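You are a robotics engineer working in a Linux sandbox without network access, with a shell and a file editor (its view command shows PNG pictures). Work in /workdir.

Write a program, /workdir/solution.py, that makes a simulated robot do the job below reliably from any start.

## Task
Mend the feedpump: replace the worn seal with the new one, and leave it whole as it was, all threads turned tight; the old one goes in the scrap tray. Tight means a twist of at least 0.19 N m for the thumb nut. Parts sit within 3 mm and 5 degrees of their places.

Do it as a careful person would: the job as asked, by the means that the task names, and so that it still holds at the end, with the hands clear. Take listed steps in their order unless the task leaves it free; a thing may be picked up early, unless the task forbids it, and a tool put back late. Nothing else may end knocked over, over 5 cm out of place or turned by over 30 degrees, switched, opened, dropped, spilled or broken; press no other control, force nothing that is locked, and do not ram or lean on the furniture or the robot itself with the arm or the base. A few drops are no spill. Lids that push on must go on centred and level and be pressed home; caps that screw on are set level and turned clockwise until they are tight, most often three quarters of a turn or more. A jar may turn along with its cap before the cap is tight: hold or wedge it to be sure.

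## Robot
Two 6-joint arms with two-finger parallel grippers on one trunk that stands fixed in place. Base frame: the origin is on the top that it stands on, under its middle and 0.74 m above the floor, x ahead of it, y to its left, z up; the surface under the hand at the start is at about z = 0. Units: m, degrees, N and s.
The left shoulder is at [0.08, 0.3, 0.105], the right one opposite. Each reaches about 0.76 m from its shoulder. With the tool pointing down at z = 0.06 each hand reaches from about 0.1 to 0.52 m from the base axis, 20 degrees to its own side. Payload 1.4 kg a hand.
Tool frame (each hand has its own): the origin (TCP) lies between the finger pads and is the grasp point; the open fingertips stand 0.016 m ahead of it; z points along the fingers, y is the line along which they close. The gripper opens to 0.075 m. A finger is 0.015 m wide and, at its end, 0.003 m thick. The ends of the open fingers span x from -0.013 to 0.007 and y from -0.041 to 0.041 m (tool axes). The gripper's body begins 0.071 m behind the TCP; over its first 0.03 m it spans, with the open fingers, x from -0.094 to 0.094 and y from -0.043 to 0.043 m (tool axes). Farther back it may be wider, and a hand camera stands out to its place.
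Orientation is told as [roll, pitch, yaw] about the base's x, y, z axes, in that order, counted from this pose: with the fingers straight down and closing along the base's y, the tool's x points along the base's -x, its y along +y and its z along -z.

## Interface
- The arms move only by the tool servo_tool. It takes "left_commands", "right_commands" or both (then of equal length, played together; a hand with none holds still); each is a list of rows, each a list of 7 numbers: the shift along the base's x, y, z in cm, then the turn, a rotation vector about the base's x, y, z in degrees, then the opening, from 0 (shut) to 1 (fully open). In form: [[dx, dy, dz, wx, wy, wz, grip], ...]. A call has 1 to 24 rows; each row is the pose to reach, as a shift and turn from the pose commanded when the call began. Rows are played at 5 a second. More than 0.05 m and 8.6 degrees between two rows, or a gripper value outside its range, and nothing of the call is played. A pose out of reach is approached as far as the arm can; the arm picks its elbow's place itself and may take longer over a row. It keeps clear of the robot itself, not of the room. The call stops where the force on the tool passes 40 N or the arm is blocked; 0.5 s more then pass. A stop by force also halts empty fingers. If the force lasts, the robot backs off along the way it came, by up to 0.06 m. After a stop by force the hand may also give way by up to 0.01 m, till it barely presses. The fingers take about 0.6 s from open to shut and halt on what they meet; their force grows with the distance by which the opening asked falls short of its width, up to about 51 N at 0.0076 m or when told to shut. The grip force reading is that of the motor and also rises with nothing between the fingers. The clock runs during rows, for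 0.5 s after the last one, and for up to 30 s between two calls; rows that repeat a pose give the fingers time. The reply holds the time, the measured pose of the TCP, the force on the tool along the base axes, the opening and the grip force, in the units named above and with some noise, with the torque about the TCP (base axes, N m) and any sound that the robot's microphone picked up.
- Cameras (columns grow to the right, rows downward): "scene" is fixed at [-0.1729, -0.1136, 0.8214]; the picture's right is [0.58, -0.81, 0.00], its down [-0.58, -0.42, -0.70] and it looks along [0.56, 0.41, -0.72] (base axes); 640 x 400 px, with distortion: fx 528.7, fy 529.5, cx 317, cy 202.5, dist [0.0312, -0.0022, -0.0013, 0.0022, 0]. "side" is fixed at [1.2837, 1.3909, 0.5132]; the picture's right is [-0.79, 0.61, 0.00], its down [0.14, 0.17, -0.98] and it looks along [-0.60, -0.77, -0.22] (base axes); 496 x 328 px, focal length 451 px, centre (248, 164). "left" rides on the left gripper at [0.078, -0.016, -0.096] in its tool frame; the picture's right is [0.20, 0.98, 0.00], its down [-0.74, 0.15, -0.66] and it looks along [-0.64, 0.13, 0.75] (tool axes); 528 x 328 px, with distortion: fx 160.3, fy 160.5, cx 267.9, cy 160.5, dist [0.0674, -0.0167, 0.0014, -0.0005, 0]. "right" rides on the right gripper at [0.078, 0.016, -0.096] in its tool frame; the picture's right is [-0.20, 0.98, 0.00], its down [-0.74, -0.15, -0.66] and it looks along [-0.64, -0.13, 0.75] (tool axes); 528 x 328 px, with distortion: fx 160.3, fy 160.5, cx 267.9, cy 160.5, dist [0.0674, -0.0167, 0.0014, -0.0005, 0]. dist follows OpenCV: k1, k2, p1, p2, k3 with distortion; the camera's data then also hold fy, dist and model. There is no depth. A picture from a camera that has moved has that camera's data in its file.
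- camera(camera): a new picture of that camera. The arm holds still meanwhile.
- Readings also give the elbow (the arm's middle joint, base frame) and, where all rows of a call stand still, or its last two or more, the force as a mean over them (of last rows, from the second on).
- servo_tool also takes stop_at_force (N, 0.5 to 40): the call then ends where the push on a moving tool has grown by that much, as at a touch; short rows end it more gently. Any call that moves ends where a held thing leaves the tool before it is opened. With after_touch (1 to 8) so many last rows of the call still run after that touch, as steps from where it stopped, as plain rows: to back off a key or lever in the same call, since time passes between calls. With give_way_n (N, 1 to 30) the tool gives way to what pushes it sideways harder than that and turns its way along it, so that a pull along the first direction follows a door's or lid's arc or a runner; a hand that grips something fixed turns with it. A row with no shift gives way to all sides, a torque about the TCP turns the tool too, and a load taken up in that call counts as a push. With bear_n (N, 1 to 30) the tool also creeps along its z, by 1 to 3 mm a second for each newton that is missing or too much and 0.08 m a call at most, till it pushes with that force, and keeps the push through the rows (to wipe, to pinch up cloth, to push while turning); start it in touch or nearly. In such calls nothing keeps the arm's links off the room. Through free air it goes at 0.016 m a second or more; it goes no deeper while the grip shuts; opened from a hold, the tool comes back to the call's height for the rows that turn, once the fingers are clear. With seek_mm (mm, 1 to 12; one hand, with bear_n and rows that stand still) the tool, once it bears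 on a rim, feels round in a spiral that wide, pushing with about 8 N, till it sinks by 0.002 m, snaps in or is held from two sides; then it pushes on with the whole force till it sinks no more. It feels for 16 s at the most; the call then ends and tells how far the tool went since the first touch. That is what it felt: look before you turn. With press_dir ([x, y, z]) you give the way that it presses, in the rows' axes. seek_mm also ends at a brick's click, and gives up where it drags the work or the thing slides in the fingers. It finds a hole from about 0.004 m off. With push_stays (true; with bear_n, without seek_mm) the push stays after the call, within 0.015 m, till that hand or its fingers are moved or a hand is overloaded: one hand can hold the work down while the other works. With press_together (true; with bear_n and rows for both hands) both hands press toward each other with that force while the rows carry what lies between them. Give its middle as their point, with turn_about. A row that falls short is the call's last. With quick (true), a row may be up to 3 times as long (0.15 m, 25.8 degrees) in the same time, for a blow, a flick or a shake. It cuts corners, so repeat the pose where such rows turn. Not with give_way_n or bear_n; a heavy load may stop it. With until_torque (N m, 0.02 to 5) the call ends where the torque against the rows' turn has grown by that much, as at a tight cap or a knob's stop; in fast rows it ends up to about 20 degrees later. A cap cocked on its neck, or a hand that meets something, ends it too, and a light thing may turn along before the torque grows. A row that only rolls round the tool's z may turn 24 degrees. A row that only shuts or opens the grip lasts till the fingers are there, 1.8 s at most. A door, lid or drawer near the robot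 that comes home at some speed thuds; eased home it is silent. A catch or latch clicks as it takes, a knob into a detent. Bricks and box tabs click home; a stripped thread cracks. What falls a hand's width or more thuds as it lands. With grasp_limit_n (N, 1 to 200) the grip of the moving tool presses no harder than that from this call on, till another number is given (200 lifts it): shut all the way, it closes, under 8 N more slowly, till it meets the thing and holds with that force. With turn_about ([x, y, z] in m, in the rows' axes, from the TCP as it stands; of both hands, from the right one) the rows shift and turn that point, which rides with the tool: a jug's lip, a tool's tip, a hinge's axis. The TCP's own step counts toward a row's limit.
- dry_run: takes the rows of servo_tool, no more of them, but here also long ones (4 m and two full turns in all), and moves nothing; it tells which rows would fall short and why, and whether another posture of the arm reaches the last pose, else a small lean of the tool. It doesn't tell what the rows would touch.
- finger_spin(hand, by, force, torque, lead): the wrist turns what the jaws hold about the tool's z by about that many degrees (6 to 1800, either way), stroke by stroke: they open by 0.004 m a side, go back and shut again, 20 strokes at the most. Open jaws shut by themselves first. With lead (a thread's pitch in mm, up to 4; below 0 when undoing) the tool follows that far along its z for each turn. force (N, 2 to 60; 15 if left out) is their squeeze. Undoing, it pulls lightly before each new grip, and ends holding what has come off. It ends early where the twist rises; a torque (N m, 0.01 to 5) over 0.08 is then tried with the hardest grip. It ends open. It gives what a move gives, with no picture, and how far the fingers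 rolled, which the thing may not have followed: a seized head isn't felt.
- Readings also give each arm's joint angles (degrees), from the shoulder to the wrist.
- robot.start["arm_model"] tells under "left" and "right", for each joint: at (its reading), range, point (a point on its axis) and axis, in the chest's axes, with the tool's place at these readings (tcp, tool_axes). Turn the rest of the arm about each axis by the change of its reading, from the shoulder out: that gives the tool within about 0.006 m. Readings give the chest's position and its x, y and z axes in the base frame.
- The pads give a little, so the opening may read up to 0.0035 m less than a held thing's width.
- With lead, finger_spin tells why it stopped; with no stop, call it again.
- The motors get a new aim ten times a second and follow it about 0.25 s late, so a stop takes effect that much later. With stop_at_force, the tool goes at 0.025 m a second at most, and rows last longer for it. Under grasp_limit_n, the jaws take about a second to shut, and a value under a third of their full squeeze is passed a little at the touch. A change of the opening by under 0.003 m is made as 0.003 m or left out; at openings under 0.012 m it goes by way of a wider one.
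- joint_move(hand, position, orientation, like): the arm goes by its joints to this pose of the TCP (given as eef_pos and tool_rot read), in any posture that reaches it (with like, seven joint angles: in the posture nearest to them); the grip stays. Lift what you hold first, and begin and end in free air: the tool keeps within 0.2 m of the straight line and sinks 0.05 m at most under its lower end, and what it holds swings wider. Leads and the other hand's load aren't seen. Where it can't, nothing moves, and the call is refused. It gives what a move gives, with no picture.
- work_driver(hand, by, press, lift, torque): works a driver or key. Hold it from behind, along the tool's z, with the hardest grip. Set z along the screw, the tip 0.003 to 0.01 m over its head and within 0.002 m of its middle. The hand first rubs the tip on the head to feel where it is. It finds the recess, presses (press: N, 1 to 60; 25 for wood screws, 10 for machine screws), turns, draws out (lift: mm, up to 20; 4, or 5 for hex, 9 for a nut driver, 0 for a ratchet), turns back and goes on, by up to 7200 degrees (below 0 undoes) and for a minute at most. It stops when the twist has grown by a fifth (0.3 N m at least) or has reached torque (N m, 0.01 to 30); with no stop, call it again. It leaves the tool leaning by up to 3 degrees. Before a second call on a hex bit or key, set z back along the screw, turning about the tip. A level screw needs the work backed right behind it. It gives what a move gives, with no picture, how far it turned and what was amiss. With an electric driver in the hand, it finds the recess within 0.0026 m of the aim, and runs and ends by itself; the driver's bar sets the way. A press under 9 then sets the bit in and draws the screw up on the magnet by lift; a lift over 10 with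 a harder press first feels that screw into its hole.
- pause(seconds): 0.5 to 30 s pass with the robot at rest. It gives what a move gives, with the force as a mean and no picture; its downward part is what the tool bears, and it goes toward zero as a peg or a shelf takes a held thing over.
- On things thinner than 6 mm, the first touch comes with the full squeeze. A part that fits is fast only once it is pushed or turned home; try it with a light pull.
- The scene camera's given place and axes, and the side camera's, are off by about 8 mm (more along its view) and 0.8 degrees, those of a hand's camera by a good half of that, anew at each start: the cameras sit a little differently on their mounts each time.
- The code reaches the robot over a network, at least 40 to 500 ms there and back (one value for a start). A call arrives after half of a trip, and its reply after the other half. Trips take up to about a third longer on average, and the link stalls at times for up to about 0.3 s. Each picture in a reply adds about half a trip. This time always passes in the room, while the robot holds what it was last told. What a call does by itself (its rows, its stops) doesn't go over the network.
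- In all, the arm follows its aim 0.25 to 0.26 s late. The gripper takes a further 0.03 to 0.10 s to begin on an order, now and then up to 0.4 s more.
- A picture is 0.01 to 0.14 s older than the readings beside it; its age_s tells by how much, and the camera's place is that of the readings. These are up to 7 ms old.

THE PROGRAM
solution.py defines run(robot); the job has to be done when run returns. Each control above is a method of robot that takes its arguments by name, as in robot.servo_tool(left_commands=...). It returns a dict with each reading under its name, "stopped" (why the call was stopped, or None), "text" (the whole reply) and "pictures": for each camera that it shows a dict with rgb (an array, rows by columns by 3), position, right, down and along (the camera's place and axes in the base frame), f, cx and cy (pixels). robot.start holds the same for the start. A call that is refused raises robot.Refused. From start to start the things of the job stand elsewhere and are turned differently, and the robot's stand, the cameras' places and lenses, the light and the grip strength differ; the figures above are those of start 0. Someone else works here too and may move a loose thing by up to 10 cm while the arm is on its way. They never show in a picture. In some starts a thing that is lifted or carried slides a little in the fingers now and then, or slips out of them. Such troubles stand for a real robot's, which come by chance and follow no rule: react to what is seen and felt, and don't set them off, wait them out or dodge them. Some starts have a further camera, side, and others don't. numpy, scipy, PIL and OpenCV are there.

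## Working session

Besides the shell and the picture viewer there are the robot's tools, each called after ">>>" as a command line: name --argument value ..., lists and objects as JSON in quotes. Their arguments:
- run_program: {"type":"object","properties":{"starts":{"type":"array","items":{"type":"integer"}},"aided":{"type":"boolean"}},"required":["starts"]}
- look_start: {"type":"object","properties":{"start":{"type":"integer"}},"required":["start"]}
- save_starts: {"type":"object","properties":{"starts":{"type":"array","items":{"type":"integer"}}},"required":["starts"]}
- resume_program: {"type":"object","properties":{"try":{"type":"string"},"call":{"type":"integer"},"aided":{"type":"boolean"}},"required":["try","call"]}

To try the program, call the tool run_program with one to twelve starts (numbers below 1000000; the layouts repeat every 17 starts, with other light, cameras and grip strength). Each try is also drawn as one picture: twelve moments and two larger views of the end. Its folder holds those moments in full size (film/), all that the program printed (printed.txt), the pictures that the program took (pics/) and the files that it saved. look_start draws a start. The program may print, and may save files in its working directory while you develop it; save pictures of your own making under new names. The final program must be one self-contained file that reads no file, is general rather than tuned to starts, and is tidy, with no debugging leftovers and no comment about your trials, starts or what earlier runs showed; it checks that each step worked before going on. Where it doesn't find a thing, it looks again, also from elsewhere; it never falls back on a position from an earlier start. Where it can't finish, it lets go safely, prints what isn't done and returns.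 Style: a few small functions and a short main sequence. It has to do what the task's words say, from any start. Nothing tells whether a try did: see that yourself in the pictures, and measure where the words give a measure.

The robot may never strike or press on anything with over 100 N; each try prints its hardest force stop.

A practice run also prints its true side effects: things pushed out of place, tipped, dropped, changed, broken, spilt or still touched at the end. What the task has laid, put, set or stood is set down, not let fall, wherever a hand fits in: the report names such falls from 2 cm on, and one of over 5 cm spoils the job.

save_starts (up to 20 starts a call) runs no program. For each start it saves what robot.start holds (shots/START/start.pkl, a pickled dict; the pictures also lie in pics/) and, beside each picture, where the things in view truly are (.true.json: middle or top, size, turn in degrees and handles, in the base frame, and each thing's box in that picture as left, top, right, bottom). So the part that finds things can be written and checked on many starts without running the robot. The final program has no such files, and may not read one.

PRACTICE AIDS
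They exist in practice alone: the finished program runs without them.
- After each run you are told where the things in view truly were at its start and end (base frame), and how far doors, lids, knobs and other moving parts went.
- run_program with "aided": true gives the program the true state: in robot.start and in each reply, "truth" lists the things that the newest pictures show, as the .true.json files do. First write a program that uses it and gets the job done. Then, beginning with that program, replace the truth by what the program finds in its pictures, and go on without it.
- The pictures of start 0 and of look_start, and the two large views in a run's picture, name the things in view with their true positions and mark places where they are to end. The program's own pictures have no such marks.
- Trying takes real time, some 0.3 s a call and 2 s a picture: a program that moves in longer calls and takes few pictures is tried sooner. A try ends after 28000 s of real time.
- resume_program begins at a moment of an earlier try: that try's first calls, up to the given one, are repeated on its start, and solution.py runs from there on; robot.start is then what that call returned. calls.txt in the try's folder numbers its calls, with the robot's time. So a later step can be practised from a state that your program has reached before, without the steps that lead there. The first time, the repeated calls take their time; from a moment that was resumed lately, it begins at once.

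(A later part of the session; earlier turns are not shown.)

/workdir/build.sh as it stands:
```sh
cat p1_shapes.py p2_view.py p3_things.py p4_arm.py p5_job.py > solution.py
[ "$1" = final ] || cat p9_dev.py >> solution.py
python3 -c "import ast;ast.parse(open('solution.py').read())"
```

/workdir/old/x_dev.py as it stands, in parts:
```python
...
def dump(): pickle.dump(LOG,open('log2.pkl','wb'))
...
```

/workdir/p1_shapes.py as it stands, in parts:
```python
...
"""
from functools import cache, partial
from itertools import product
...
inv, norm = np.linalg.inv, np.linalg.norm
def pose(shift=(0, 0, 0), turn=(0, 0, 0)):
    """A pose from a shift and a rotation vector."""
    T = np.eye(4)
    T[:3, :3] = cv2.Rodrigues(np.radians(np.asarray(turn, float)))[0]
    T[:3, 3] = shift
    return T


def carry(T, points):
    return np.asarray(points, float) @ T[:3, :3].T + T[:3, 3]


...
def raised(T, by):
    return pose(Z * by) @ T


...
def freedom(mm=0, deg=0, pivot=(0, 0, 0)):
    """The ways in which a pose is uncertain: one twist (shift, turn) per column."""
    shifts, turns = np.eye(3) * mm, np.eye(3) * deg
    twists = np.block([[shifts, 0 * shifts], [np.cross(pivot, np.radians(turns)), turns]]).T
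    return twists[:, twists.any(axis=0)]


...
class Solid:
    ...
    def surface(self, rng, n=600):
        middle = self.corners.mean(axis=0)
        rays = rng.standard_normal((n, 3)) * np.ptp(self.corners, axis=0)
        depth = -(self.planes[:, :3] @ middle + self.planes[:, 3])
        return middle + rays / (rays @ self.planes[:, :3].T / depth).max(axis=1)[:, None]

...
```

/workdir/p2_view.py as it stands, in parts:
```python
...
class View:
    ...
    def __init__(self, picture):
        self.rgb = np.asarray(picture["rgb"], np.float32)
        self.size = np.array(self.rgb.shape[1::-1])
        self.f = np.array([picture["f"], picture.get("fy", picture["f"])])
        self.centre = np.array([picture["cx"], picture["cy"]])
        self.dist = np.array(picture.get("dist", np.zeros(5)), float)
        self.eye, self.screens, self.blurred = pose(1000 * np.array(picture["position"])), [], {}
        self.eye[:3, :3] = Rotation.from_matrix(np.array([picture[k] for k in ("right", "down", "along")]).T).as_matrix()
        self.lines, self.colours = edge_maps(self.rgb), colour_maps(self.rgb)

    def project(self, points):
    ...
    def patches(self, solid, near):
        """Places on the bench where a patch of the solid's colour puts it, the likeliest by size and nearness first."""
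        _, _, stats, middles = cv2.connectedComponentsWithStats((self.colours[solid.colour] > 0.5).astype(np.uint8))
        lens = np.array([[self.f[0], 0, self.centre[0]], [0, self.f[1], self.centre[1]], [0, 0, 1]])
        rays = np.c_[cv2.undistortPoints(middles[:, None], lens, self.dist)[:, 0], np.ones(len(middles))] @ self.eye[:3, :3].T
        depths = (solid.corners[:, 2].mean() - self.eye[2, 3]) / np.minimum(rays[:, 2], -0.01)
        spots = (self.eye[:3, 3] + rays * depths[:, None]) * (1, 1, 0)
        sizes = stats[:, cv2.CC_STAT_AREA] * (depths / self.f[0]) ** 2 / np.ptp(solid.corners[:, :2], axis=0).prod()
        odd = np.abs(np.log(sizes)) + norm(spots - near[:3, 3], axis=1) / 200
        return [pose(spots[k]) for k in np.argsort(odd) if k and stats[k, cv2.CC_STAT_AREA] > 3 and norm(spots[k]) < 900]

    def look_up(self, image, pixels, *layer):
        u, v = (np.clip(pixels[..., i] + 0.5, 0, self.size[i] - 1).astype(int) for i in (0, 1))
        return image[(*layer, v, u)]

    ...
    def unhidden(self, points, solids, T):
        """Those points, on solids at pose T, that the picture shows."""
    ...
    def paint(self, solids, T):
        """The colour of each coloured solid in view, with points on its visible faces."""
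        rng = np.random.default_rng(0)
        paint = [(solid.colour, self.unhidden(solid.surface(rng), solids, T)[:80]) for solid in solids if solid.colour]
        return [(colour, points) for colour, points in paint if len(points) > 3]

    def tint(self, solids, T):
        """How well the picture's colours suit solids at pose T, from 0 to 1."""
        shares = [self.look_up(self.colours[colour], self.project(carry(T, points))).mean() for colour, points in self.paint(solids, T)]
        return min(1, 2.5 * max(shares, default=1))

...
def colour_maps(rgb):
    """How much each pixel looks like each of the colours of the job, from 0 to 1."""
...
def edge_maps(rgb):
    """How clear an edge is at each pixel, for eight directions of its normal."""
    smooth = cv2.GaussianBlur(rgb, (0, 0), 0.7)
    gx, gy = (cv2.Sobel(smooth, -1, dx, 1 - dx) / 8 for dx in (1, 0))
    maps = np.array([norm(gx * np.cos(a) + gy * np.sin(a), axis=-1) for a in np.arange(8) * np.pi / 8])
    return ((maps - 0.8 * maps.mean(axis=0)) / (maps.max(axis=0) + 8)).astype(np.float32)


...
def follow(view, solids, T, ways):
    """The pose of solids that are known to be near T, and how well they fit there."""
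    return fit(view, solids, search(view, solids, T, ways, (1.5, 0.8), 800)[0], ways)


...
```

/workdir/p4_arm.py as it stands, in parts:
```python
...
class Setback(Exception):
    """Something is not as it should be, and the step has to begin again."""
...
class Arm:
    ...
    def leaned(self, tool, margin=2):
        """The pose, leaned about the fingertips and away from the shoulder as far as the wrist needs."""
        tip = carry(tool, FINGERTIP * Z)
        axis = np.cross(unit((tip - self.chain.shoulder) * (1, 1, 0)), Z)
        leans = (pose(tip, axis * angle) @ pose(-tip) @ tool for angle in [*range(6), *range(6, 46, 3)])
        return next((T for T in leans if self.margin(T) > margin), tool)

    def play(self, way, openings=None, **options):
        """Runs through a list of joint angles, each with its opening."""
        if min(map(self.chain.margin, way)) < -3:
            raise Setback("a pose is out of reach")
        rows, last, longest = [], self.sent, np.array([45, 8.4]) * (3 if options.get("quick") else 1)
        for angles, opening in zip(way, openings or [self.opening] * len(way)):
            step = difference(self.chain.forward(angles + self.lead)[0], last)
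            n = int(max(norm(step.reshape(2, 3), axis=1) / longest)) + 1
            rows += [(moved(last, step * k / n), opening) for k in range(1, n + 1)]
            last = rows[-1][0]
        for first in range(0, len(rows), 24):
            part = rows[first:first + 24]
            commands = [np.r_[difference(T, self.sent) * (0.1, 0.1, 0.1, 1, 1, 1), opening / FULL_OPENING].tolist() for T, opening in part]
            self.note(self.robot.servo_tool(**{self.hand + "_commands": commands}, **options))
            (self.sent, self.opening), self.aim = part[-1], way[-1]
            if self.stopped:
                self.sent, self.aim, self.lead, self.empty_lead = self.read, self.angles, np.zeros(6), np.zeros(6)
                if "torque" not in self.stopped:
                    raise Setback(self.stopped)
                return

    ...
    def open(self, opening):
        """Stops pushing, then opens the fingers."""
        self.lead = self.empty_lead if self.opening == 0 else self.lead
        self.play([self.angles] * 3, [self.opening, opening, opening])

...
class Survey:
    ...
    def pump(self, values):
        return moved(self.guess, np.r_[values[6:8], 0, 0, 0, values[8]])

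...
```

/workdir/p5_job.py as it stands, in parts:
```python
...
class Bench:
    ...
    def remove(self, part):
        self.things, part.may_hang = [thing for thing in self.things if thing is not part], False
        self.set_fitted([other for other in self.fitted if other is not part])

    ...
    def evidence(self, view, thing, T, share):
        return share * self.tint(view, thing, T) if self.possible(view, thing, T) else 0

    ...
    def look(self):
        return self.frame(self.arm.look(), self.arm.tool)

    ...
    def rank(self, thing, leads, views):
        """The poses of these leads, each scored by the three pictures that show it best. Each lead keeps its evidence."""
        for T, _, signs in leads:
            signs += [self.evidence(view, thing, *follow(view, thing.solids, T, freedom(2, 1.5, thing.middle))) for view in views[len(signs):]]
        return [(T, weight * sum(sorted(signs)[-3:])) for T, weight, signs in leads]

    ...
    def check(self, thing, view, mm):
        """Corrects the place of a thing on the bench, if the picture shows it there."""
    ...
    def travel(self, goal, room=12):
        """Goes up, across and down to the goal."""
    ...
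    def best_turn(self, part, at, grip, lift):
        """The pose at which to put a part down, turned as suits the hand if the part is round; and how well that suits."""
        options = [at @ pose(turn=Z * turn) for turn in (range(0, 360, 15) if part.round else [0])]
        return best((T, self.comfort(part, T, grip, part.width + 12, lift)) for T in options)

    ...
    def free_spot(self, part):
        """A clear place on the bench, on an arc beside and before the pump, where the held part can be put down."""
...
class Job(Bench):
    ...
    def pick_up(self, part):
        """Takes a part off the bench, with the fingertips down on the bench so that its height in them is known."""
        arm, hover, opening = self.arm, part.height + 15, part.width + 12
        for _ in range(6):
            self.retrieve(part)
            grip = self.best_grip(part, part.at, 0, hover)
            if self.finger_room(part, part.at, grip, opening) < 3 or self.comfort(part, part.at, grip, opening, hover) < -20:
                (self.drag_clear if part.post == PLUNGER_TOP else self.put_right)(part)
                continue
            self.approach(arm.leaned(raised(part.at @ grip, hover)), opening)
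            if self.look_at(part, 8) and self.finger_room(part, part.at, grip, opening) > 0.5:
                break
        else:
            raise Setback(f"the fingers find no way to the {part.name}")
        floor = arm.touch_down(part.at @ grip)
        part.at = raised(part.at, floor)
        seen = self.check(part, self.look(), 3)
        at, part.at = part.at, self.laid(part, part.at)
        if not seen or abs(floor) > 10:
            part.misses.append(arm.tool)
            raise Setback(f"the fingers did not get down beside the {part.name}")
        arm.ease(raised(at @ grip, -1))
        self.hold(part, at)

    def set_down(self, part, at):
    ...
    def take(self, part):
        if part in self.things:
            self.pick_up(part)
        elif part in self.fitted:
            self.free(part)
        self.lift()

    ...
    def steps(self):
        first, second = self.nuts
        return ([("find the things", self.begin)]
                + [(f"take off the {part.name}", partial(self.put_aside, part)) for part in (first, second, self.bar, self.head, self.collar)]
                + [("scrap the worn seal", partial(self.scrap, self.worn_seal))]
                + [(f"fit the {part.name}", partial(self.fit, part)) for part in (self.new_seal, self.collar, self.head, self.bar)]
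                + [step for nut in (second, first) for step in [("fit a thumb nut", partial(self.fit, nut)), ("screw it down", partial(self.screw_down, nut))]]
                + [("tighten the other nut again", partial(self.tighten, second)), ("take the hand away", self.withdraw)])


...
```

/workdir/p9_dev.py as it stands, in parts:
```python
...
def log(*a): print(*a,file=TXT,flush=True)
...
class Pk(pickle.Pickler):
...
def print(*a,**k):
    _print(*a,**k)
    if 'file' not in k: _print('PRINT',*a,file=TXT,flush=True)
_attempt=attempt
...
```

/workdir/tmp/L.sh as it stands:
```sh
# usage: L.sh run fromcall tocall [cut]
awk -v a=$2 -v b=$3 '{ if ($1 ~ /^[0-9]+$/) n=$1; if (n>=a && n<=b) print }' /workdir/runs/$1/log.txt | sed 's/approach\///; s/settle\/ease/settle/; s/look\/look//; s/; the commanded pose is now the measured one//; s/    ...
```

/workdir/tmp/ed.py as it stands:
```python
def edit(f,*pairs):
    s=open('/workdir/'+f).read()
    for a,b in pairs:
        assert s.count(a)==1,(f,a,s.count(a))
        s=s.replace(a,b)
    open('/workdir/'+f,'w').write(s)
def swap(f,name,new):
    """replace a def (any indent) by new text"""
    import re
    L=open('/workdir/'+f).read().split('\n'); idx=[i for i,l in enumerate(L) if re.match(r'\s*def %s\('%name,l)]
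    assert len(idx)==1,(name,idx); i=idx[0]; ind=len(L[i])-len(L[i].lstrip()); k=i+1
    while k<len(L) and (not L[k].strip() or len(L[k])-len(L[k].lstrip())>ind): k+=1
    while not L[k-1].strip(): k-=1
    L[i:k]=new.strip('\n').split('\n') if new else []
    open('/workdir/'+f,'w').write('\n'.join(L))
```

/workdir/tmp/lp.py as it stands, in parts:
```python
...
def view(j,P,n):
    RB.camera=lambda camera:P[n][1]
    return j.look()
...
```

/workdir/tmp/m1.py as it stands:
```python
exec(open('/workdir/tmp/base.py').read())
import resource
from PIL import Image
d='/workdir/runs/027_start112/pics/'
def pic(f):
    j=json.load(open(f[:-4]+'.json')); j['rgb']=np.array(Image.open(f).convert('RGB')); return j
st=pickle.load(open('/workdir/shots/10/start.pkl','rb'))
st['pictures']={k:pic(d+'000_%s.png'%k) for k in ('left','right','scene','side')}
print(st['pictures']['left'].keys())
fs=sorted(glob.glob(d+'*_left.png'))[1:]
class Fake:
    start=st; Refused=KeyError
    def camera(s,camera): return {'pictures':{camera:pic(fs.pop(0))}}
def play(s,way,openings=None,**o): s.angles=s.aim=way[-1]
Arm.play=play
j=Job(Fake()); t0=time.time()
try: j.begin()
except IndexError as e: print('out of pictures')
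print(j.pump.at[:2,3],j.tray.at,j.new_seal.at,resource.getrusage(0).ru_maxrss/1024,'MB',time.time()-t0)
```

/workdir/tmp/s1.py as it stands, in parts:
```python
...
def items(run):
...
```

View /workdir/tmp/o.png

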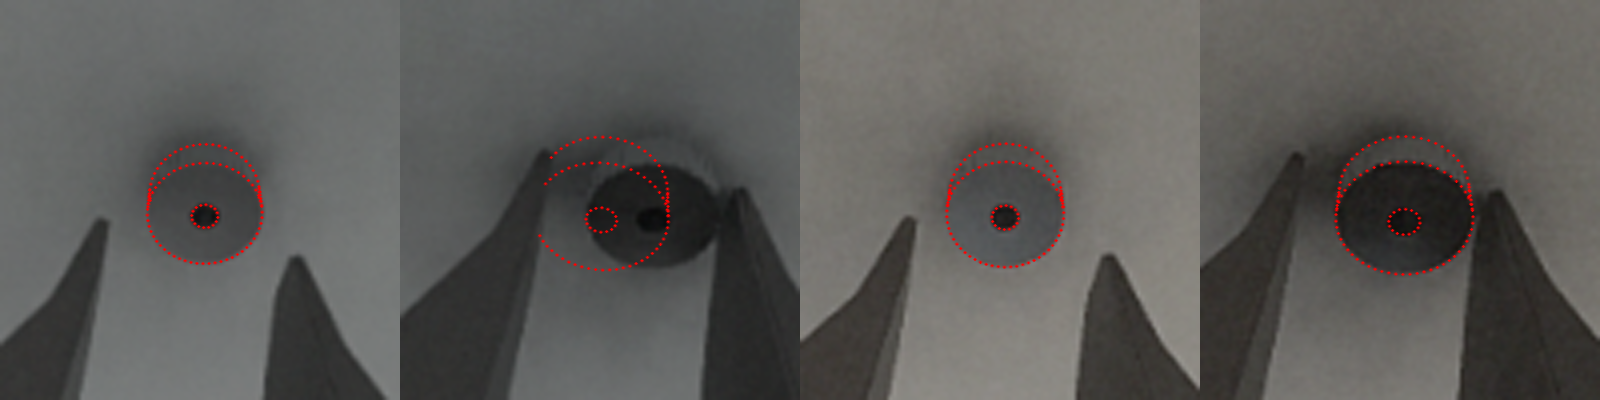

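```bash
cd /workdir/tmp && sh L.sh 027_start176 254 296 200 "settle|travel"; echo; sh L.sh 027_start142 252 329 230 "lookouts/travel|settle|travel|PIC[^|]*$|fit_pump"
```

```text
 . bring [] [ 0.3 0. 16.8]
257 PIC put_on/align/see_pump/ | TRUTH thumb nut [-29. 0.7 135. 52. 3. ] [-142.1 -37.5 7. 36. 0. ]
 . fit_pump 0.65 [-0.2 0.4 0.4 0.2 -0.5 -0.1]
259 PIC put_on/align/see_pump/ | TRUTH thumb nut [-29. 0.7 135. 52. 2. ] [-142.1 -37.5 7. 36. 0. ]
 . fit_pump 0.67 [-0.5 -0. -0.1 0.2 -0.4 -0.1]
261 PIC put_on/align/see_pump/ | TRUTH thumb nut [-28.3 1.4 135. 52. 2. ] [-142.1 -37.5 7. 36. 0. ]
 . fit_pump 0.66 [-0.3 -0.2 -0.2 0.5 -0.3 -0.1]
263 PIC put_on/align/see_pump/ | TRUTH thumb nut [-28.3 1.4 137. 52. 2. ] [-142.1 -37.5 7. 36. 0. ]
 . fit_pump 0.67 [-0.3 -0.7 -0.5 0.5 -0.4 -0. ]
 . align thumb nut [0.66, 0.75] in tool [-0.6 0.2 16.8] at [-28.5 1.1 129.8][-0.2 0.2 74.9]
264 t824 put_on/ease [-27.3 -0.9 136. ][ -0.1 -0.7 -119.9] F [-1 0 0] w24.6 g55 
265 t827 put_on/touch_down/ease [-26.9 -1.2 132.8][ -0.2 -0.7 -119.7] F [0 0 0] w24.5 g55 
 . touch_down -1.4
266 t829 put_on/leave_fitted/let_go/open [-27. -1.6 133. ][ -0.2 -0.7 -119.6] F [-1 0 -1] w38.4 g0 
267 t830 put_on/leave_fitted/let_go/rise/move [-26.8 -2. 158.7][ -0.7 -0.6 -119.6] F [-2 0 -2] w38.4 g0 
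==== step 12 screw it down call 267 cpu 145
270 PIC screw_down/surround/see_pump/ | TRUTH thumb nut [-27.6 -0.7 123. 51. 0. ] [-142.1 -37.5 7. 36. 0. ]
 . fit_pump 0.57 [-0.3 -0.5 0.2 0.5 -0.4 -0.1]
272 t842 screw_down [-27.3 -0.9 131.6][ 0.2 -0.1 -128.6] F [ 1 -1 1] w24.5 g54 stopped in row 4 (left hand): the torque grew by the amount asked ['stopped in row 4 (left hand): the torque grew by the 
273 t844 screw_down/open [-27.1 -1. 131.6][ 0.3 -0.1 -128.7] F [0 0 0] w38.5 g0 
274 t846 screw_down/twist_home [-29.2 -1.3 133.7][ -0.2 -0.3 174.9] F [-2 0 -1] w38.5 g0 
275 t847 screw_down/twist_home/shut [-29.4 -0.6 133.8][ -0.3 -0.4 174.9] F [-3 0 -1] w24.2 g55 
276 t851 screw_down/twist_home [-28.2 1.5 133.9][-0.4 -0.6 95.4] F [ 6 -2 5] w24.1 g55 
277 t853 screw_down/twist_home/open [-28.2 1.1 133.8][-0.5 -0.5 95.6] F [0 1 1] w38.1 g0 
278 t855 screw_down/twist_home [-27.2 1.7 128.8][ 0.1 0.9 173.7] F [4 0 1] w38.1 g0 
279 t856 screw_down/twist_home/shut [-27.2 -1.6 128.5][ 1. 0.8 174. ] F [1 0 0] w25.0 g56 
280 t858 screw_down/twist_home [-27. -0.6 128.7][ 0.2 1.1 171.9] F [0 1 0] w24.8 g55 stopped in row 4 (left hand): the torque grew by the amount asked ['stopped in row 4 (left hand): the torque grew b
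281 t860 screw_down/twist_home/open [-26.6 -0. 129. ][ 0.1 1.1 171.8] F [1 0 1] w37.8 g0 
282 t861 screw_down/check_nut/rise/move [-25.6 -0.8 145.1][ -0.3 0.5 171.7] F [-3 -1 -3] w37.8 g0 
283 PIC screw_down/check_nut/see_pump/ | TRUTH new seal [ 0. -0. 75. 149. 0.]; clamp bar [ 0. -0. 107. 1. 0.]; thumb nut [-27.6 -0.7 123. -44. 0. ] [-142.1 -37.5 7. 36. 0. ]
 . fit_pump 0.60 [-0.6 -0.2 -1.8 0.2 0.2 0.1]
PRINT screw it down: a thumb nut jams above the bar
284 t865 recover/get_clear/open [-26.6 0.3 143.6][ -0. -0.4 171.8] F [3 1 1] w48.8 g0 
285 t866 recover/get_clear/rise/move [-25.5 -1. 161. ][ -1.6 -2.6 171.8] F [ 1 1 -1] w48.8 g0 
289 PIC screw_down/surround/see_pump/ 
 . fit_pump 0.58 [ 0.1 0.3 -0.2 0.2 -0.2 -0.2]
291 t883 screw_down [-27. -0.1 132.6][ 0.1 -0.1 -134.8] F [2 1 3] w24.3 g42 stopped in row 5 (left hand): the torque grew by the amount asked ['stopped in row 5 (left hand): the torque grew by the amo
292 t885 screw_down/open [-27. -0.4 132.6][ 0.1 -0.1 -134.7] F [2 0 3] w38.3 g0 
293 t886 screw_down/twist_home [-27.8 -2.5 133. ][ -0.3 -0.3 175.2] F [-4 0 -2] w38.3 g0 
294 t888 screw_down/twist_home/shut [-28.2 0.1 133.3][ -0.6 -0.3 174.8] F [-3 0 -1] w24.6 g55 
295 t892 screw_down/twist_home [-27.4 1.8 133.3][-0.6 -0.4 95.4] F [ 1 -1 3] w24.5 g55 
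296 t894 screw_down/twist_home/open [-27.1 1.5 133.2][-0.7 -0.4 95.7] F [0 0 0] w38.5 g0 

252 PIC pick_up/look_at/ | TRUTH clamp bar [ 0. -0. 107. 0. 0.]
 . check thumb nut True [0.66, 0.66, 0.66] [ -40.4 -139.6 0. ][ 0. 0. 44.9]
253 t766 pick_up/touch_down/ease [ -42.6 -139.1 17. ][ -0.3 -0.4 -150.1] F [0 0 2] w37.8 g0 
 . touch_down 0.5
 . check thumb nut True [0.69, 0.69, 0.69] [ -40.6 -139.7 0.5][ 0. 0. 44.9]
255 t770 pick_up/ease [ -41.8 -138.6 17.6][ -0.4 -0.2 -150.1] F [0 0 0] w38.1 g0 
256 t771 pick_up/hold/hold/shut [ -41.5 -139.2 17.2][ -0.2 -0.1 -150. ] F [ 0 -1 0] w24.3 g55 
 . hold thumb nut part in tool [ 0.6 0. 16.7]
257 t772 lift/move [ -39.5 -139.3 30.4][ 0.6 0.8 -150. ] F [-1 0 -3] w24.3 g55 
PRINT fit a thumb nut: stopped in row 6 (left hand): the held thing left the tool
261 t782 recover/get_clear/open [ -47.1 -101.5 86.7][ -0.8 -0.4 -142.1] F [0 0 1] w38.1 g0 
262 t783 recover/get_clear/rise/move [ -45.7 -101.7 105.6][ -0.1 0.2 -142. ] F [ 0 0 -2] w38.1 g0 
264 PIC recover/retrieve/hunt/lookouts/ | TRUTH thumb nut [-141.4 -28.3 7. 27. 0. ] [-536. -199.4 13. 9. 90. ]
268 PIC recover/retrieve/hunt/lookouts/ | TRUTH worn seal [198. 4.2 9. -1. 0. ]
 . rank 4 leads [ 7. -73. 13.] t90 0.64; [-67. -51. 21.] t90 0.64;
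 . rank 5 leads [-122. -34. 21.] t90 0.76; [ 7. -73. 13.] t90 0.64;
 . rank 8 leads [-67. -51. 21.] t90 1.33; [-66. -42. 21.] t90 1.06;
 . hunt thumb nut [-67.3 -51.1 21. ][-77.2 -89.8 133.6]
 . righting_grip [-77. -66.5 34.2][ -0. -38. 58.6] comf -0.4 rest tilt 10
 . check thumb nut False [0.26, 0.17, 0.3, 0.23, 0.24, 0.24] [-67.3 -51.1 21. ][-77.2 -89.8 133.6]
 . rank 3 leads [-122. 21. 22.] t90 0.85; [ 54. -45. 8.] t0 0.29;
 . rank 9 leads [-178. 359. 1.] t0 0.94; [-122. 21. 22.] t90 0.85;
 . rank 23 leads [-223. 391. 13.] t180 1.11; [-172. 343. 13.] t180 1.02;
 . rank 29 leads [-4. 80. 14.] t180 1.47; [-57. 47. 9.] t0 1.20;
 . hunt thumb nut [-4.2 80. 13.7][-179.9 -0.1 121.8]
PRINT fit a thumb nut: the fingers find no way to the thumb nut
319 t979 recover/get_clear/open [16.6 80.7 83. ][ 0.3 0. 31.7] F [ 1 -1 0] w49.0 g0 
320 t980 recover/get_clear/rise/move [ 16.4 81.2 103. ][ 0.2 -0.1 31.7] F [-2 0 -1] w49.0 g0 
PRINT fit a thumb nut: the fingers find no way to the thumb nut
321 t984 recover/get_clear/open [ 16.4 81.5 103.1][ 0.3 0. 31.7] F [ 0 1 -1] w64.0 g0 
322 t986 recover/get_clear/rise/move [ 15.7 82.5 128.9][ 0.9 -0.1 31.6] F [1 0 0] w64.0 g0 
PRINT fit a thumb nut: the fingers find no way to the thumb nut
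323 t990 recover/get_clear/open [ 15.6 82.5 128.9][ 0.9 -0.1 31.6] F [-2 0 0] w74.9 g0 
324 t991 recover/get_clear/rise/move [ 15.8 84.1 152.7][ 2. -0.2 31.5] F [ 2 -1 0] w74.9 g0 
PRINT fit a thumb nut: the fingers find no way to the thumb nut
325 t995 recover/get_clear/open [ 15.5 84.3 152.9][ 2.1 -0.2 31.5] F [-2 0 -2] w74.9 g0 
326 t996 recover/get_clear/rise/move [ 15.4 84.8 169.4][ 4.9 -0.4 31.5] F [ 0 1 -3] w74.9 g0 
PRINT fit a thumb nut: the fingers find no way to the thumb nut
==== step 12 let go call 326 cpu 253
327 t1000 give_up/get_clear/open [ 15.1 85. 170.1][ 4.9 -0.4 31.5] F [-3 1 -1] w74.9 g0 
328 t1002 give_up/get_clear/rise/move [ 14.9 86.2 187.3][ 7.8 -0.7 31.4] F [ 4 -2 1] w74.9 g0 
PRINT Not done: fit a thumb nut, screw it down, fit a thumb nut, screw it down, tighten the other nut again, take the hand away
END call 329 t 1005.0 cpu 253
```

```bash
cd /workdir && cat > solution.py <<'EOF'
import numpy as np
from scipy.spatial.transform import Rotation
def run(robot):
    def show(tag,r):
        print(tag,r['left_eef_pos'],r['left_tool_rot'],'F',r['left_contact_force'],'T',r['left_torque'],'w',r['left_width'],r['left_finger_force'],r.get('stopped'))
        return r
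    r=show('start',robot.start); print(r['left_joint angles'])
    def rows(angles,grips): return [[0,0,0,0,0,a,g/75] for a,g in zip(angles,grips)]
    def home(r,yaw0):
        d=(yaw0-r['left_tool_rot'][2])%360
        d=d-360 if d>300 else d
        return show('back',robot.servo_tool(left_commands=rows(np.linspace(0,d,12),[38]*12),quick=True))
    yaw0=r['left_tool_rot'][2]
    robot.camera(camera='left')
    r=show('stroke',robot.servo_tool(left_commands=rows([0,*np.linspace(0,-210,10)],[38]+[20]*10),quick=True,until_torque=0.2))
    robot.camera(camera='left')
    r=show('open',robot.servo_tool(left_commands=rows([0]*3,[20,38,38])))
    r=home(r,yaw0-65)
    for tq in (0.35,0.28,0.2):
        r=show('shut',robot.servo_tool(left_commands=rows([0]*2,[0,0])))
        r=show('twist %.2f'%tq,robot.servo_tool(left_commands=rows(np.arange(0,-81,-5),[0]*17),until_torque=tq))
        r=show('open',robot.servo_tool(left_commands=rows([0]*3,[0,38,38])))
        r=home(r,yaw0-65)
EOF
```

```text
(no output)
```

>>> resume_program --try "026_start108" --call 357 --aided true

```text
start 108: the program ran to its end; ended at 1049 s after 17 calls; force stops 1, the hardest at 40 N; side effects: none; picture: runs/028_start108/film.png
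truly, at the start (base frame, m): wash block middle [0.392, 0.272, 0.054], turned -135.0 degrees; new seal middle [0.29, 0.298, 0.005], turned 59.0 degrees; pump head middle [0.392, 0.272, 0.082], turned -135.0 degrees; clamp bar middle [0.392, 0.272, 0.107], turned -135.0 degrees; thumb nut middle [0.412, 0.292, 0.117], turned -135.0 degrees; thumb nut middle [0.373, 0.252, 0.117], turned -135.0 degrees; pmp scrap top [0.251, 0.131, 0.004], turned -135.0 degrees; scrap tray middle [0.251, 0.131, 0.013], turned -135.0 degrees; leaflet middle [0.71, 0.053, 0.133], turned -132.0 degrees
truly, at the end (base frame, m): wash block middle [0.392, 0.272, 0.054], turned -135.0 degrees; new seal middle [0.393, 0.272, 0.075], turned 26.0 degrees; pump head middle [0.393, 0.272, 0.082], turned -135.0 degrees; clamp bar middle [0.393, 0.272, 0.106], turned -136.0 degrees; thumb nut middle [0.412, 0.292, 0.117], turned -104.0 degrees; thumb nut middle [0.373, 0.252, 0.117], turned -35.0 degrees; worn seal middle [0.255, 0.131, 0.009], turned -135.0 degrees; pmp scrap top [0.251, 0.131, 0.004], turned -135.0 degrees; scrap tray middle [0.251, 0.131, 0.013], turned -135.0 degrees; leaflet middle [0.71, 0.053, 0.133], turned -132.0 degrees
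start [0.3722, 0.2542, 0.1314] [-0.8, -0.7, 95.2] F [-0.9, -0.1, -1.1] T [0.0, 0.0, -0.01] w 0.0377 0.2 None
[0.8, 7.2, 0.0, 95.4, 76.7, 90.8, 96.0]
stroke [0.3725, 0.255, 0.1316] [-0.9, -1.1, 88.3] F [2.8, -0.8, 0.6] T [0.11, 0.01, -0.1] w 0.0242 29.2 stopped in row 4 (left hand): the torque grew by the amount asked; the commanded pose is now the measured one
open [0.3718, 0.2552, 0.1306] [-0.8, -1.1, 88.3] F [2.0, -0.3, 1.3] T [0.02, 0.05, -0.07] w 0.0382 0.0 None
back [0.3713, 0.2567, 0.1317] [-0.9, -1.3, 31.9] F [-2.3, 1.5, -2.5] T [-0.01, -0.05, 0.06] w 0.0382 0.2 None
shut [0.3737, 0.2532, 0.1314] [-1.9, -1.3, 31.7] F [-3.1, 0.1, -0.3] T [0.07, 0.0, -0.01] w 0.0244 55.7 None
twist 0.35 [0.3761, 0.2526, 0.1314] [-1.7, -1.6, 12.1] F [1.5, -1.9, 0.8] T [0.11, 0.05, -0.05] w 0.0242 54.9 stopped in row 6 (left hand): the torque grew by the amount asked; the commanded pose is now the measured one
open [0.3761, 0.2526, 0.1314] [-1.7, -1.7, 12.1] F [1.2, -0.5, -0.1] T [-0.01, 0.0, -0.03] w 0.0382 0.1 None
back [0.3747, 0.2511, 0.1287] [-1.4, -0.7, 29.3] F [0.7, 0.2, -0.3] T [0.01, -0.05, 0.0] w 0.0382 0.0 None
shut [0.3738, 0.2531, 0.1288] [-0.9, -0.7, 29.7] F [2.9, -0.6, -0.6] T [0.23, 0.18, -0.05] w 0.0247 54.6 None
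twist 0.28 [0.3737, 0.2526, 0.1285] [-0.9, -0.8, 28.4] F [-0.4, -0.6, 0.3] T [0.1, -0.06, -0.02] w 0.0247 55.2 stopped in row 4 (left hand): the torque grew by the amount asked; the commanded pose is now the measured one
open [0.3735, 0.2522, 0.128] [-0.9, -0.8, 28.4] F [0.5, -0.2, 0.7] T [0.04, 0.01, -0.02] w 0.0377 0.0 None
back [0.3741, 0.2521, 0.1281] [-0.9, -0.8, 29.9] F [0.6, -0.2, 0.5] T [0.01, -0.01, -0.03] w 0.0377 0.1 None
shut [0.3736, 0.2525, 0.1281] [-0.7, -0.8, 29.9] F [2.4, -0.2, 1.0] T [0.01, 0.03, -0.02] w 0.0247 55.3 None
twist 0.20 [0.3739, 0.2525, 0.128] [-0.3, -1.0, 29.0] F [0.1, 0.5, -0.4] T [-0.04, -0.03, -0.06] w 0.0247 54.6 stopped in row 3 (left hand): the torque grew by the amount asked; the commanded pose is now the measured one
open [0.3739, 0.2526, 0.1285] [-0.5, -0.9, 29.1] F [0.1, -0.6, 0.6] T [0.05, -0.02, -0.01] w 0.0377 0.1 None
back [0.374, 0.2522, 0.128] [-0.5, -0.9, 30.0] F [2.4, -0.4, 0.2] T [0.02, 0.01, 0.01] w 0.0377 0.0 None
```

```bash
cd /workdir && sh build.sh && grep -h "^DROP" runs/024_*/log.txt | sed 's/calls.*//; s/   */ /g' | cut -c6- | sort -k2,3 | awk '{$1=""; print}' | cut -c1-100
```

```text
 clamp bar hand [ -0.1 -0.3 157.6] -> [ -0. -0. 107.] tilt 0.0
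 clamp bar hand [ -0.2 -0.4 136. ] -> [ 0.7 0.7 107. ] tilt 0.0
 clamp bar hand [ -0.2 0.5 148.3] -> [ 0. 0. 107.] tilt 0.0
 clamp bar hand [ -0.3 1.6 138.6] -> [ 0. 0. 107.] tilt 0.0
 clamp bar hand [ -0.4 1.7 173.4] -> [ 0. 0. 107.] tilt 0.0
 clamp bar hand [ -30.5 -106.2 52.6] -> [-32.5 -89.1 12. ] tilt 11.0
 clamp bar hand [ 58.2 -61.7 107.4] -> [ 50.9 -75. 5. ] tilt 180.0
 clamp bar hand [ -0.4 0.5 137.5] -> [ 0.7 -0.7 107. ] tilt 0.0
 clamp bar hand [ -0.5 1.3 139.6] -> [ 0.7 0.7 107. ] tilt 0.0
 clamp bar hand [ -1.4 3.5 185.8] -> [-48.8 101.1 5. ] tilt 180.0
 clamp bar hand [-44.1 -54.5 127.2] -> [ -30.4 -112.4 5. ] tilt 0.0
 clamp bar hand [-71.5 -73.9 82.4] -> [ -74.2 -167.6 5. ] tilt 180.0
 pump head hand [ -1. 1. 135.6] -> [-0. 0. 82.] tilt 0.0
 pump head hand [ -4.3 4.4 154.2] -> [ 0. -1.4 82. ] tilt 0.0
 pump head hand [ -0.2 1.6 134.3] -> [ 0. 0. 82.] tilt 0.0
 pump head hand [ -0.4 -0.7 109.7] -> [ 0. 0. 82.] tilt 0.0
 pump head hand [ -0.4 0.4 134.3] -> [ 0.7 -0.7 82. ] tilt 0.0
 pump head hand [ -4.1 2.9 179.8] -> [ -3.5 3.5 141. ] tilt 11.0
 pump head hand [ -5.1 5.4 175.2] -> [-0. 0. 82.] tilt 0.0
 pump head hand [ 0.1 1.6 135.9] -> [-0.7 -0.7 82. ] tilt 0.0
 pump head hand [ 0.7 1.3 134.9] -> [-0. -0. 82.] tilt 0.0
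 pump head hand [ -0.6 1.5 135. ] -> [-0.7 -0.7 82. ] tilt 0.0
 pump head hand [ -4.6 4.2 165.3] -> [ -2.1 4.9 134. ] tilt 7.0
 pump head hand [ 14.5 -60.8 158.9] -> [ -29.7 -164. 25. ] tilt 18.0
 pump head hand [-79.2 -46.4 146. ] -> [-116.7 -79.9 20. ] tilt 0.0
 seal collar hand [ -1.3 0.9 194.3] -> [ 1.4 -0. 95. ] tilt 22.0
 seal collar hand [ -1.3 1.2 133.3] -> [-0. 0. 85.] tilt 0.0
 seal collar hand [ -0.6 3.8 194.4] -> [ 36.8 137.2 5. ] tilt 0.0
 seal collar hand [ -1.3 0.4 151.3] -> [-137.9 113.8 5. ] tilt 180.0
 seal collar hand [ -3.1 4. 193.3] -> [-166.2 125.2 5. ] tilt 180.0
 seal collar hand [-61.4 -98.9 56.6] -> [-78.5 -72.8 11. ] tilt 90.0
 thumb nut hand [ -0.2 -99.1 66.3] -> [ 2.1 -78.5 7. ] tilt 0.0
 thumb nut hand [ 0.5 -92.7 74. ] -> [ 2.1 -72.8 7. ] tilt 0.0
 thumb nut hand [ 1. -99.3 65.3] -> [ 3.5 -78.5 7. ] tilt 0.0
 thumb nut hand [ 1.6 -87.3 80.3] -> [ -1.4 -99. 7. ] tilt 0.0
 thumb nut hand [ 1.8 -85.3 82.5] -> [-19.1 -99.7 7. ] tilt 180.0
 thumb nut hand [ 2.1 -78.7 89. ] -> [ 24. -206.5 7. ] tilt 180.0
 thumb nut hand [ 26.4 2.6 169.7] -> [ 26.2 0.7 127. ] tilt 25.0
 thumb nut hand [ 3.9 -91.6 67.6] -> [ 9. -80. 7.] tilt 0.0
 thumb nut hand [ 38.6 -93.4 36.4] -> [ 61.5 -88.4 7. ] tilt 180.0
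 thumb nut hand [ 5.7 -85.5 75.7] -> [ 6.4 -75.7 7. ] tilt 0.0
 thumb nut hand [ -0.3 -99.9 66.5] -> [ -4.9 -84.1 7. ] tilt 0.0
 thumb nut hand [ 36. -85.7 81.1] -> [ 26.9 -70.7 7. ] tilt 0.0
 thumb nut hand [ 53.1 -87.3 68.2] -> [ 68.6 -67.2 7. ] tilt 180.0
 thumb nut hand [-29.1 0.9 168.1] -> [-29.7 1.4 128. ] tilt 29.0
 thumb nut hand [-56. -70.4 90.2] -> [-53. -54.4 15. ] tilt 0.0
 thumb nut hand [-56.2 -50.7 116.6] -> [-1716.1 475.9 -727. ] tilt 90.0
 thumb nut hand [-56.6 -82.6 75.7] -> [ -28.3 -282.8 7. ] tilt 0.0
 thumb nut hand [-56.8 -85.5 67.8] -> [ 29.7 -275.8 13. ] tilt 90.0
 worn seal hand [ -0.2 3.3 103.5] -> [-0. 0. 75.] tilt 0.0
 worn seal hand [ 92.8 26.7 120.7] -> [ 66.5 -14.1 13. ] tilt 0.0
 worn seal hand [101.3 22.1 117.9] -> [82.7 16.3 13. ] tilt 180.0
 worn seal hand [ -1.1 3. 158.3] -> [-115.3 125.2 11. ] tilt 90.0
```

```bash
cd /workdir/tmp && cat > e40.py <<'EOF'
from ed import *
edit('p1_shapes.py',('from functools import cache, partial','from functools import cache, lru_cache, partial'))
edit('p2_view.py',
('self.eye, self.screens, self.blurred = pose(1000 * np.array(picture["position"])), [], {}','self.eye, self.screens, self.shaded = pose(1000 * np.array(picture["position"])), [], False'),
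('        self.lines, self.colours = edge_maps(self.rgb), colour_maps(self.rgb)\n',''),
('cv2.connectedComponentsWithStats((self.colours[solid.colour] > 0.5)','cv2.connectedComponentsWithStats((self.maps(0)[1][solid.colour] > 0.5)'),
('self.look_up(self.colours[colour], self.project','self.look_up(self.maps(0)[1][colour], self.project'),
('''        paint = [(solid.colour, self.unhidden(solid.surface(rng), solids, T)[:80]) for solid in solids if solid.colour]
''','''        painted = [solid for solid in solids if solid.colour and not (self.shaded and solid.colour == "dark")]
        paint = [(solid.colour, self.unhidden(solid.surface(rng), solids, T)[:80]) for solid in painted]
'''),
('"""The colour of each coloured solid in view, with points on its visible faces."""','"""The colour of each coloured solid in view, with points on its visible faces. Dark holes do not show in the shade."""'),
)
swap('p2_view.py','maps','''
    @lru_cache(maxsize=8)
    def maps(self, blur):
        """The picture's edge maps and colour maps, blurred by so many pixels."""
        if not blur:
            return edge_maps(self.rgb), colour_maps(self.rgb)
        lines, colours = self.maps(0)
        return np.array([cv2.GaussianBlur(m, (0, 0), blur) for m in lines]), {k: cv2.GaussianBlur(m, (0, 0), blur) for k, m in colours.items()}
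''')
edit('p2_view.py',('    @lru_cache(maxsize=8)\n    @lru_cache','    @lru_cache')) if open('/workdir/p2_view.py').read().count('@lru_cache')>1 else None
edit('p5_job.py',
('''        for T, _, signs in leads:
            signs += [self.evidence(view, thing, *follow(view, thing.solids, T, freedom(2, 1.5, thing.middle))) for view in views[len(signs):]]
''','''        for (k, view), (T, _, signs) in product(enumerate(views), leads):
            if len(signs) == k:
                signs.append(self.evidence(view, thing, *follow(view, thing.solids, T, freedom(2, 1.5, thing.middle))))
'''),
('''        part.at = raised(part.at, floor)
        seen = self.check(part, self.look(), 3)
''','''        part.at, view = raised(part.at, floor), self.look()
        view.shaded = True
        seen = self.check(part, view, 3)
'''),
('''                + [("tighten the other nut again", partial(self.tighten, second)), ("take the hand away", self.withdraw)])''',
'''                + [("tighten a thumb nut", partial(self.tighten, nut)) for nut in (second, first)]
                + [("take the hand away", self.withdraw)])'''),
)
edit('p4_arm.py',('''                if "torque" not in self.stopped:
''','''                if "until_torque" not in options or "force" in self.stopped:
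'''))
EOF
python3 e40.py && cd .. && sh build.sh && cd tmp && python3 m1.py && grep -h "blocked\|stopped in row" ../runs/02*/log.txt | sed 's/.*stopped in row [0-9]* (\w* hand): //; s/;.*//' | sed 's/[0-9]\+ N/N/' | cut -c1-100| sort | uniq -c | sort -rn | head
```

```text
dict_keys(['position', 'right', 'down', 'along', 'f', 'cx', 'cy', 'fy', 'dist', 'model', 'age_s', 'rgb'])
[304.96 343.42] [[ -0.75   0.66   0.   158.28]
 [ -0.66  -0.75   0.   203.33]
 [  0.     0.     1.     0.  ]
 [  0.     0.     0.     1.  ]] [[ -1.     0.02   0.   235.15]
 [ -0.02  -1.     0.   383.32]
 [  0.     0.     1.     0.  ]
 [  0.     0.     0.     1.  ]] 265.89453125 MB 46.01835322380066
    174 the torque grew by the amount asked
     24 the held thing left the tool
      4 the force on the tool passed its limit at N (the readings are from after the stop)
```

```bash
cd /workdir/tmp && cat > e41.py <<'EOF'
from ed import *
edit('p4_arm.py',('''                if "until_torque" not in options or "force" in self.stopped:
                    raise Setback(self.stopped)
                return
''','''                if "until_torque" in options and ("torque" in self.stopped or "left the tool" in self.stopped):
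                    return
                raise Setback(self.stopped)
'''))
EOF
python3 e41.py
cat > x3.py <<'EOF'
def experiment(j):
    cfg=CUR['cfg']; _attempt(j,'begin',j.begin); arm=j.arm; rng=np.random.default_rng(int(abs(arm.offsets[1])*1e4)); n=0
    def truth(part):
        c=[np.r_[carry(j.pump.at@inv(CUR['P']),u[:3]),u[3:]] for u in CUR['now'].get(part.name,[])]
        return min(c,key=lambda u:norm(u[:2]-part.at[:2,3])) if c else None
    for part in (*j.nuts,j.bar,j.head,j.collar):
        if not any(cfg['cycles'].get(p.name) for p in (*j.nuts,j.bar,j.head,j.collar) if p in j.fitted): return
        if not _attempt(j,'aside',partial(j.put_aside,part)): return
        for cycle in range(cfg['cycles'].get(part.name,0)):
            if j.robot.n>cfg.get('calls',450): return
            n+=1; n0=j.robot.n; kind='AB'[rng.integers(2)]; d=rng.uniform(35,95); armed=[True]
            log('==== cycle',n,part.name,kind,'%.0f'%d,'call',n0)
            with open('cycle%d.pkl'%n,'wb') as f: Pk(f).dump((j,j.robot.n,0))
            def step():
                if armed:
                    armed.pop()
                    if kind=='A': CUR['next_drop']=d
                    j.take(part)
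                    seat=j.best_turn(part,j.pump.at@part.seat,j.grip,part.post-part.seat[2,3])[0]
                    j.travel(arm.leaned(raised(seat,part.post+12-seat[2,3])@j.grip))
                    CUR['drop']=(d,(seat@j.grip)[:3,3])
                    j.set_down(part,j.free_spot(part))
                    CUR['drop']=None; return
                CUR['drop']=None; CUR.pop('next_drop',None)
                j.take(part); j.set_down(part,j.free_spot(part))
            ok=_attempt(j,'cycle',step)
            if ok:
                j.look(); t=truth(part)
                ok=t is not None and norm(t[:2]-part.at[:2,3])<12 and (t[4]<8 or t[4]>172 and part not in (*j.nuts,j.head))
            log('RESULT',n,part.name,'ok' if ok else 'FAIL','calls',n0,j.robot.n)
            if not ok:
                with open('fail%d.pkl'%n,'wb') as f: Pk(f).dump((j,j.robot.n,0))
                if j.held or part not in j.things or part.at is not None and part.at[2,3]>60: return
                j.remove(part)
                if part.at is not None: j.obstacles.append(part)
                break
experiment(job)
EOF
cd .. && echo '{"code":"/workdir/tmp/x3.py","cycles":{"thumb nut":4},"calls":420}' > dev.json && sh build.sh
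```

```text
(no output)
```

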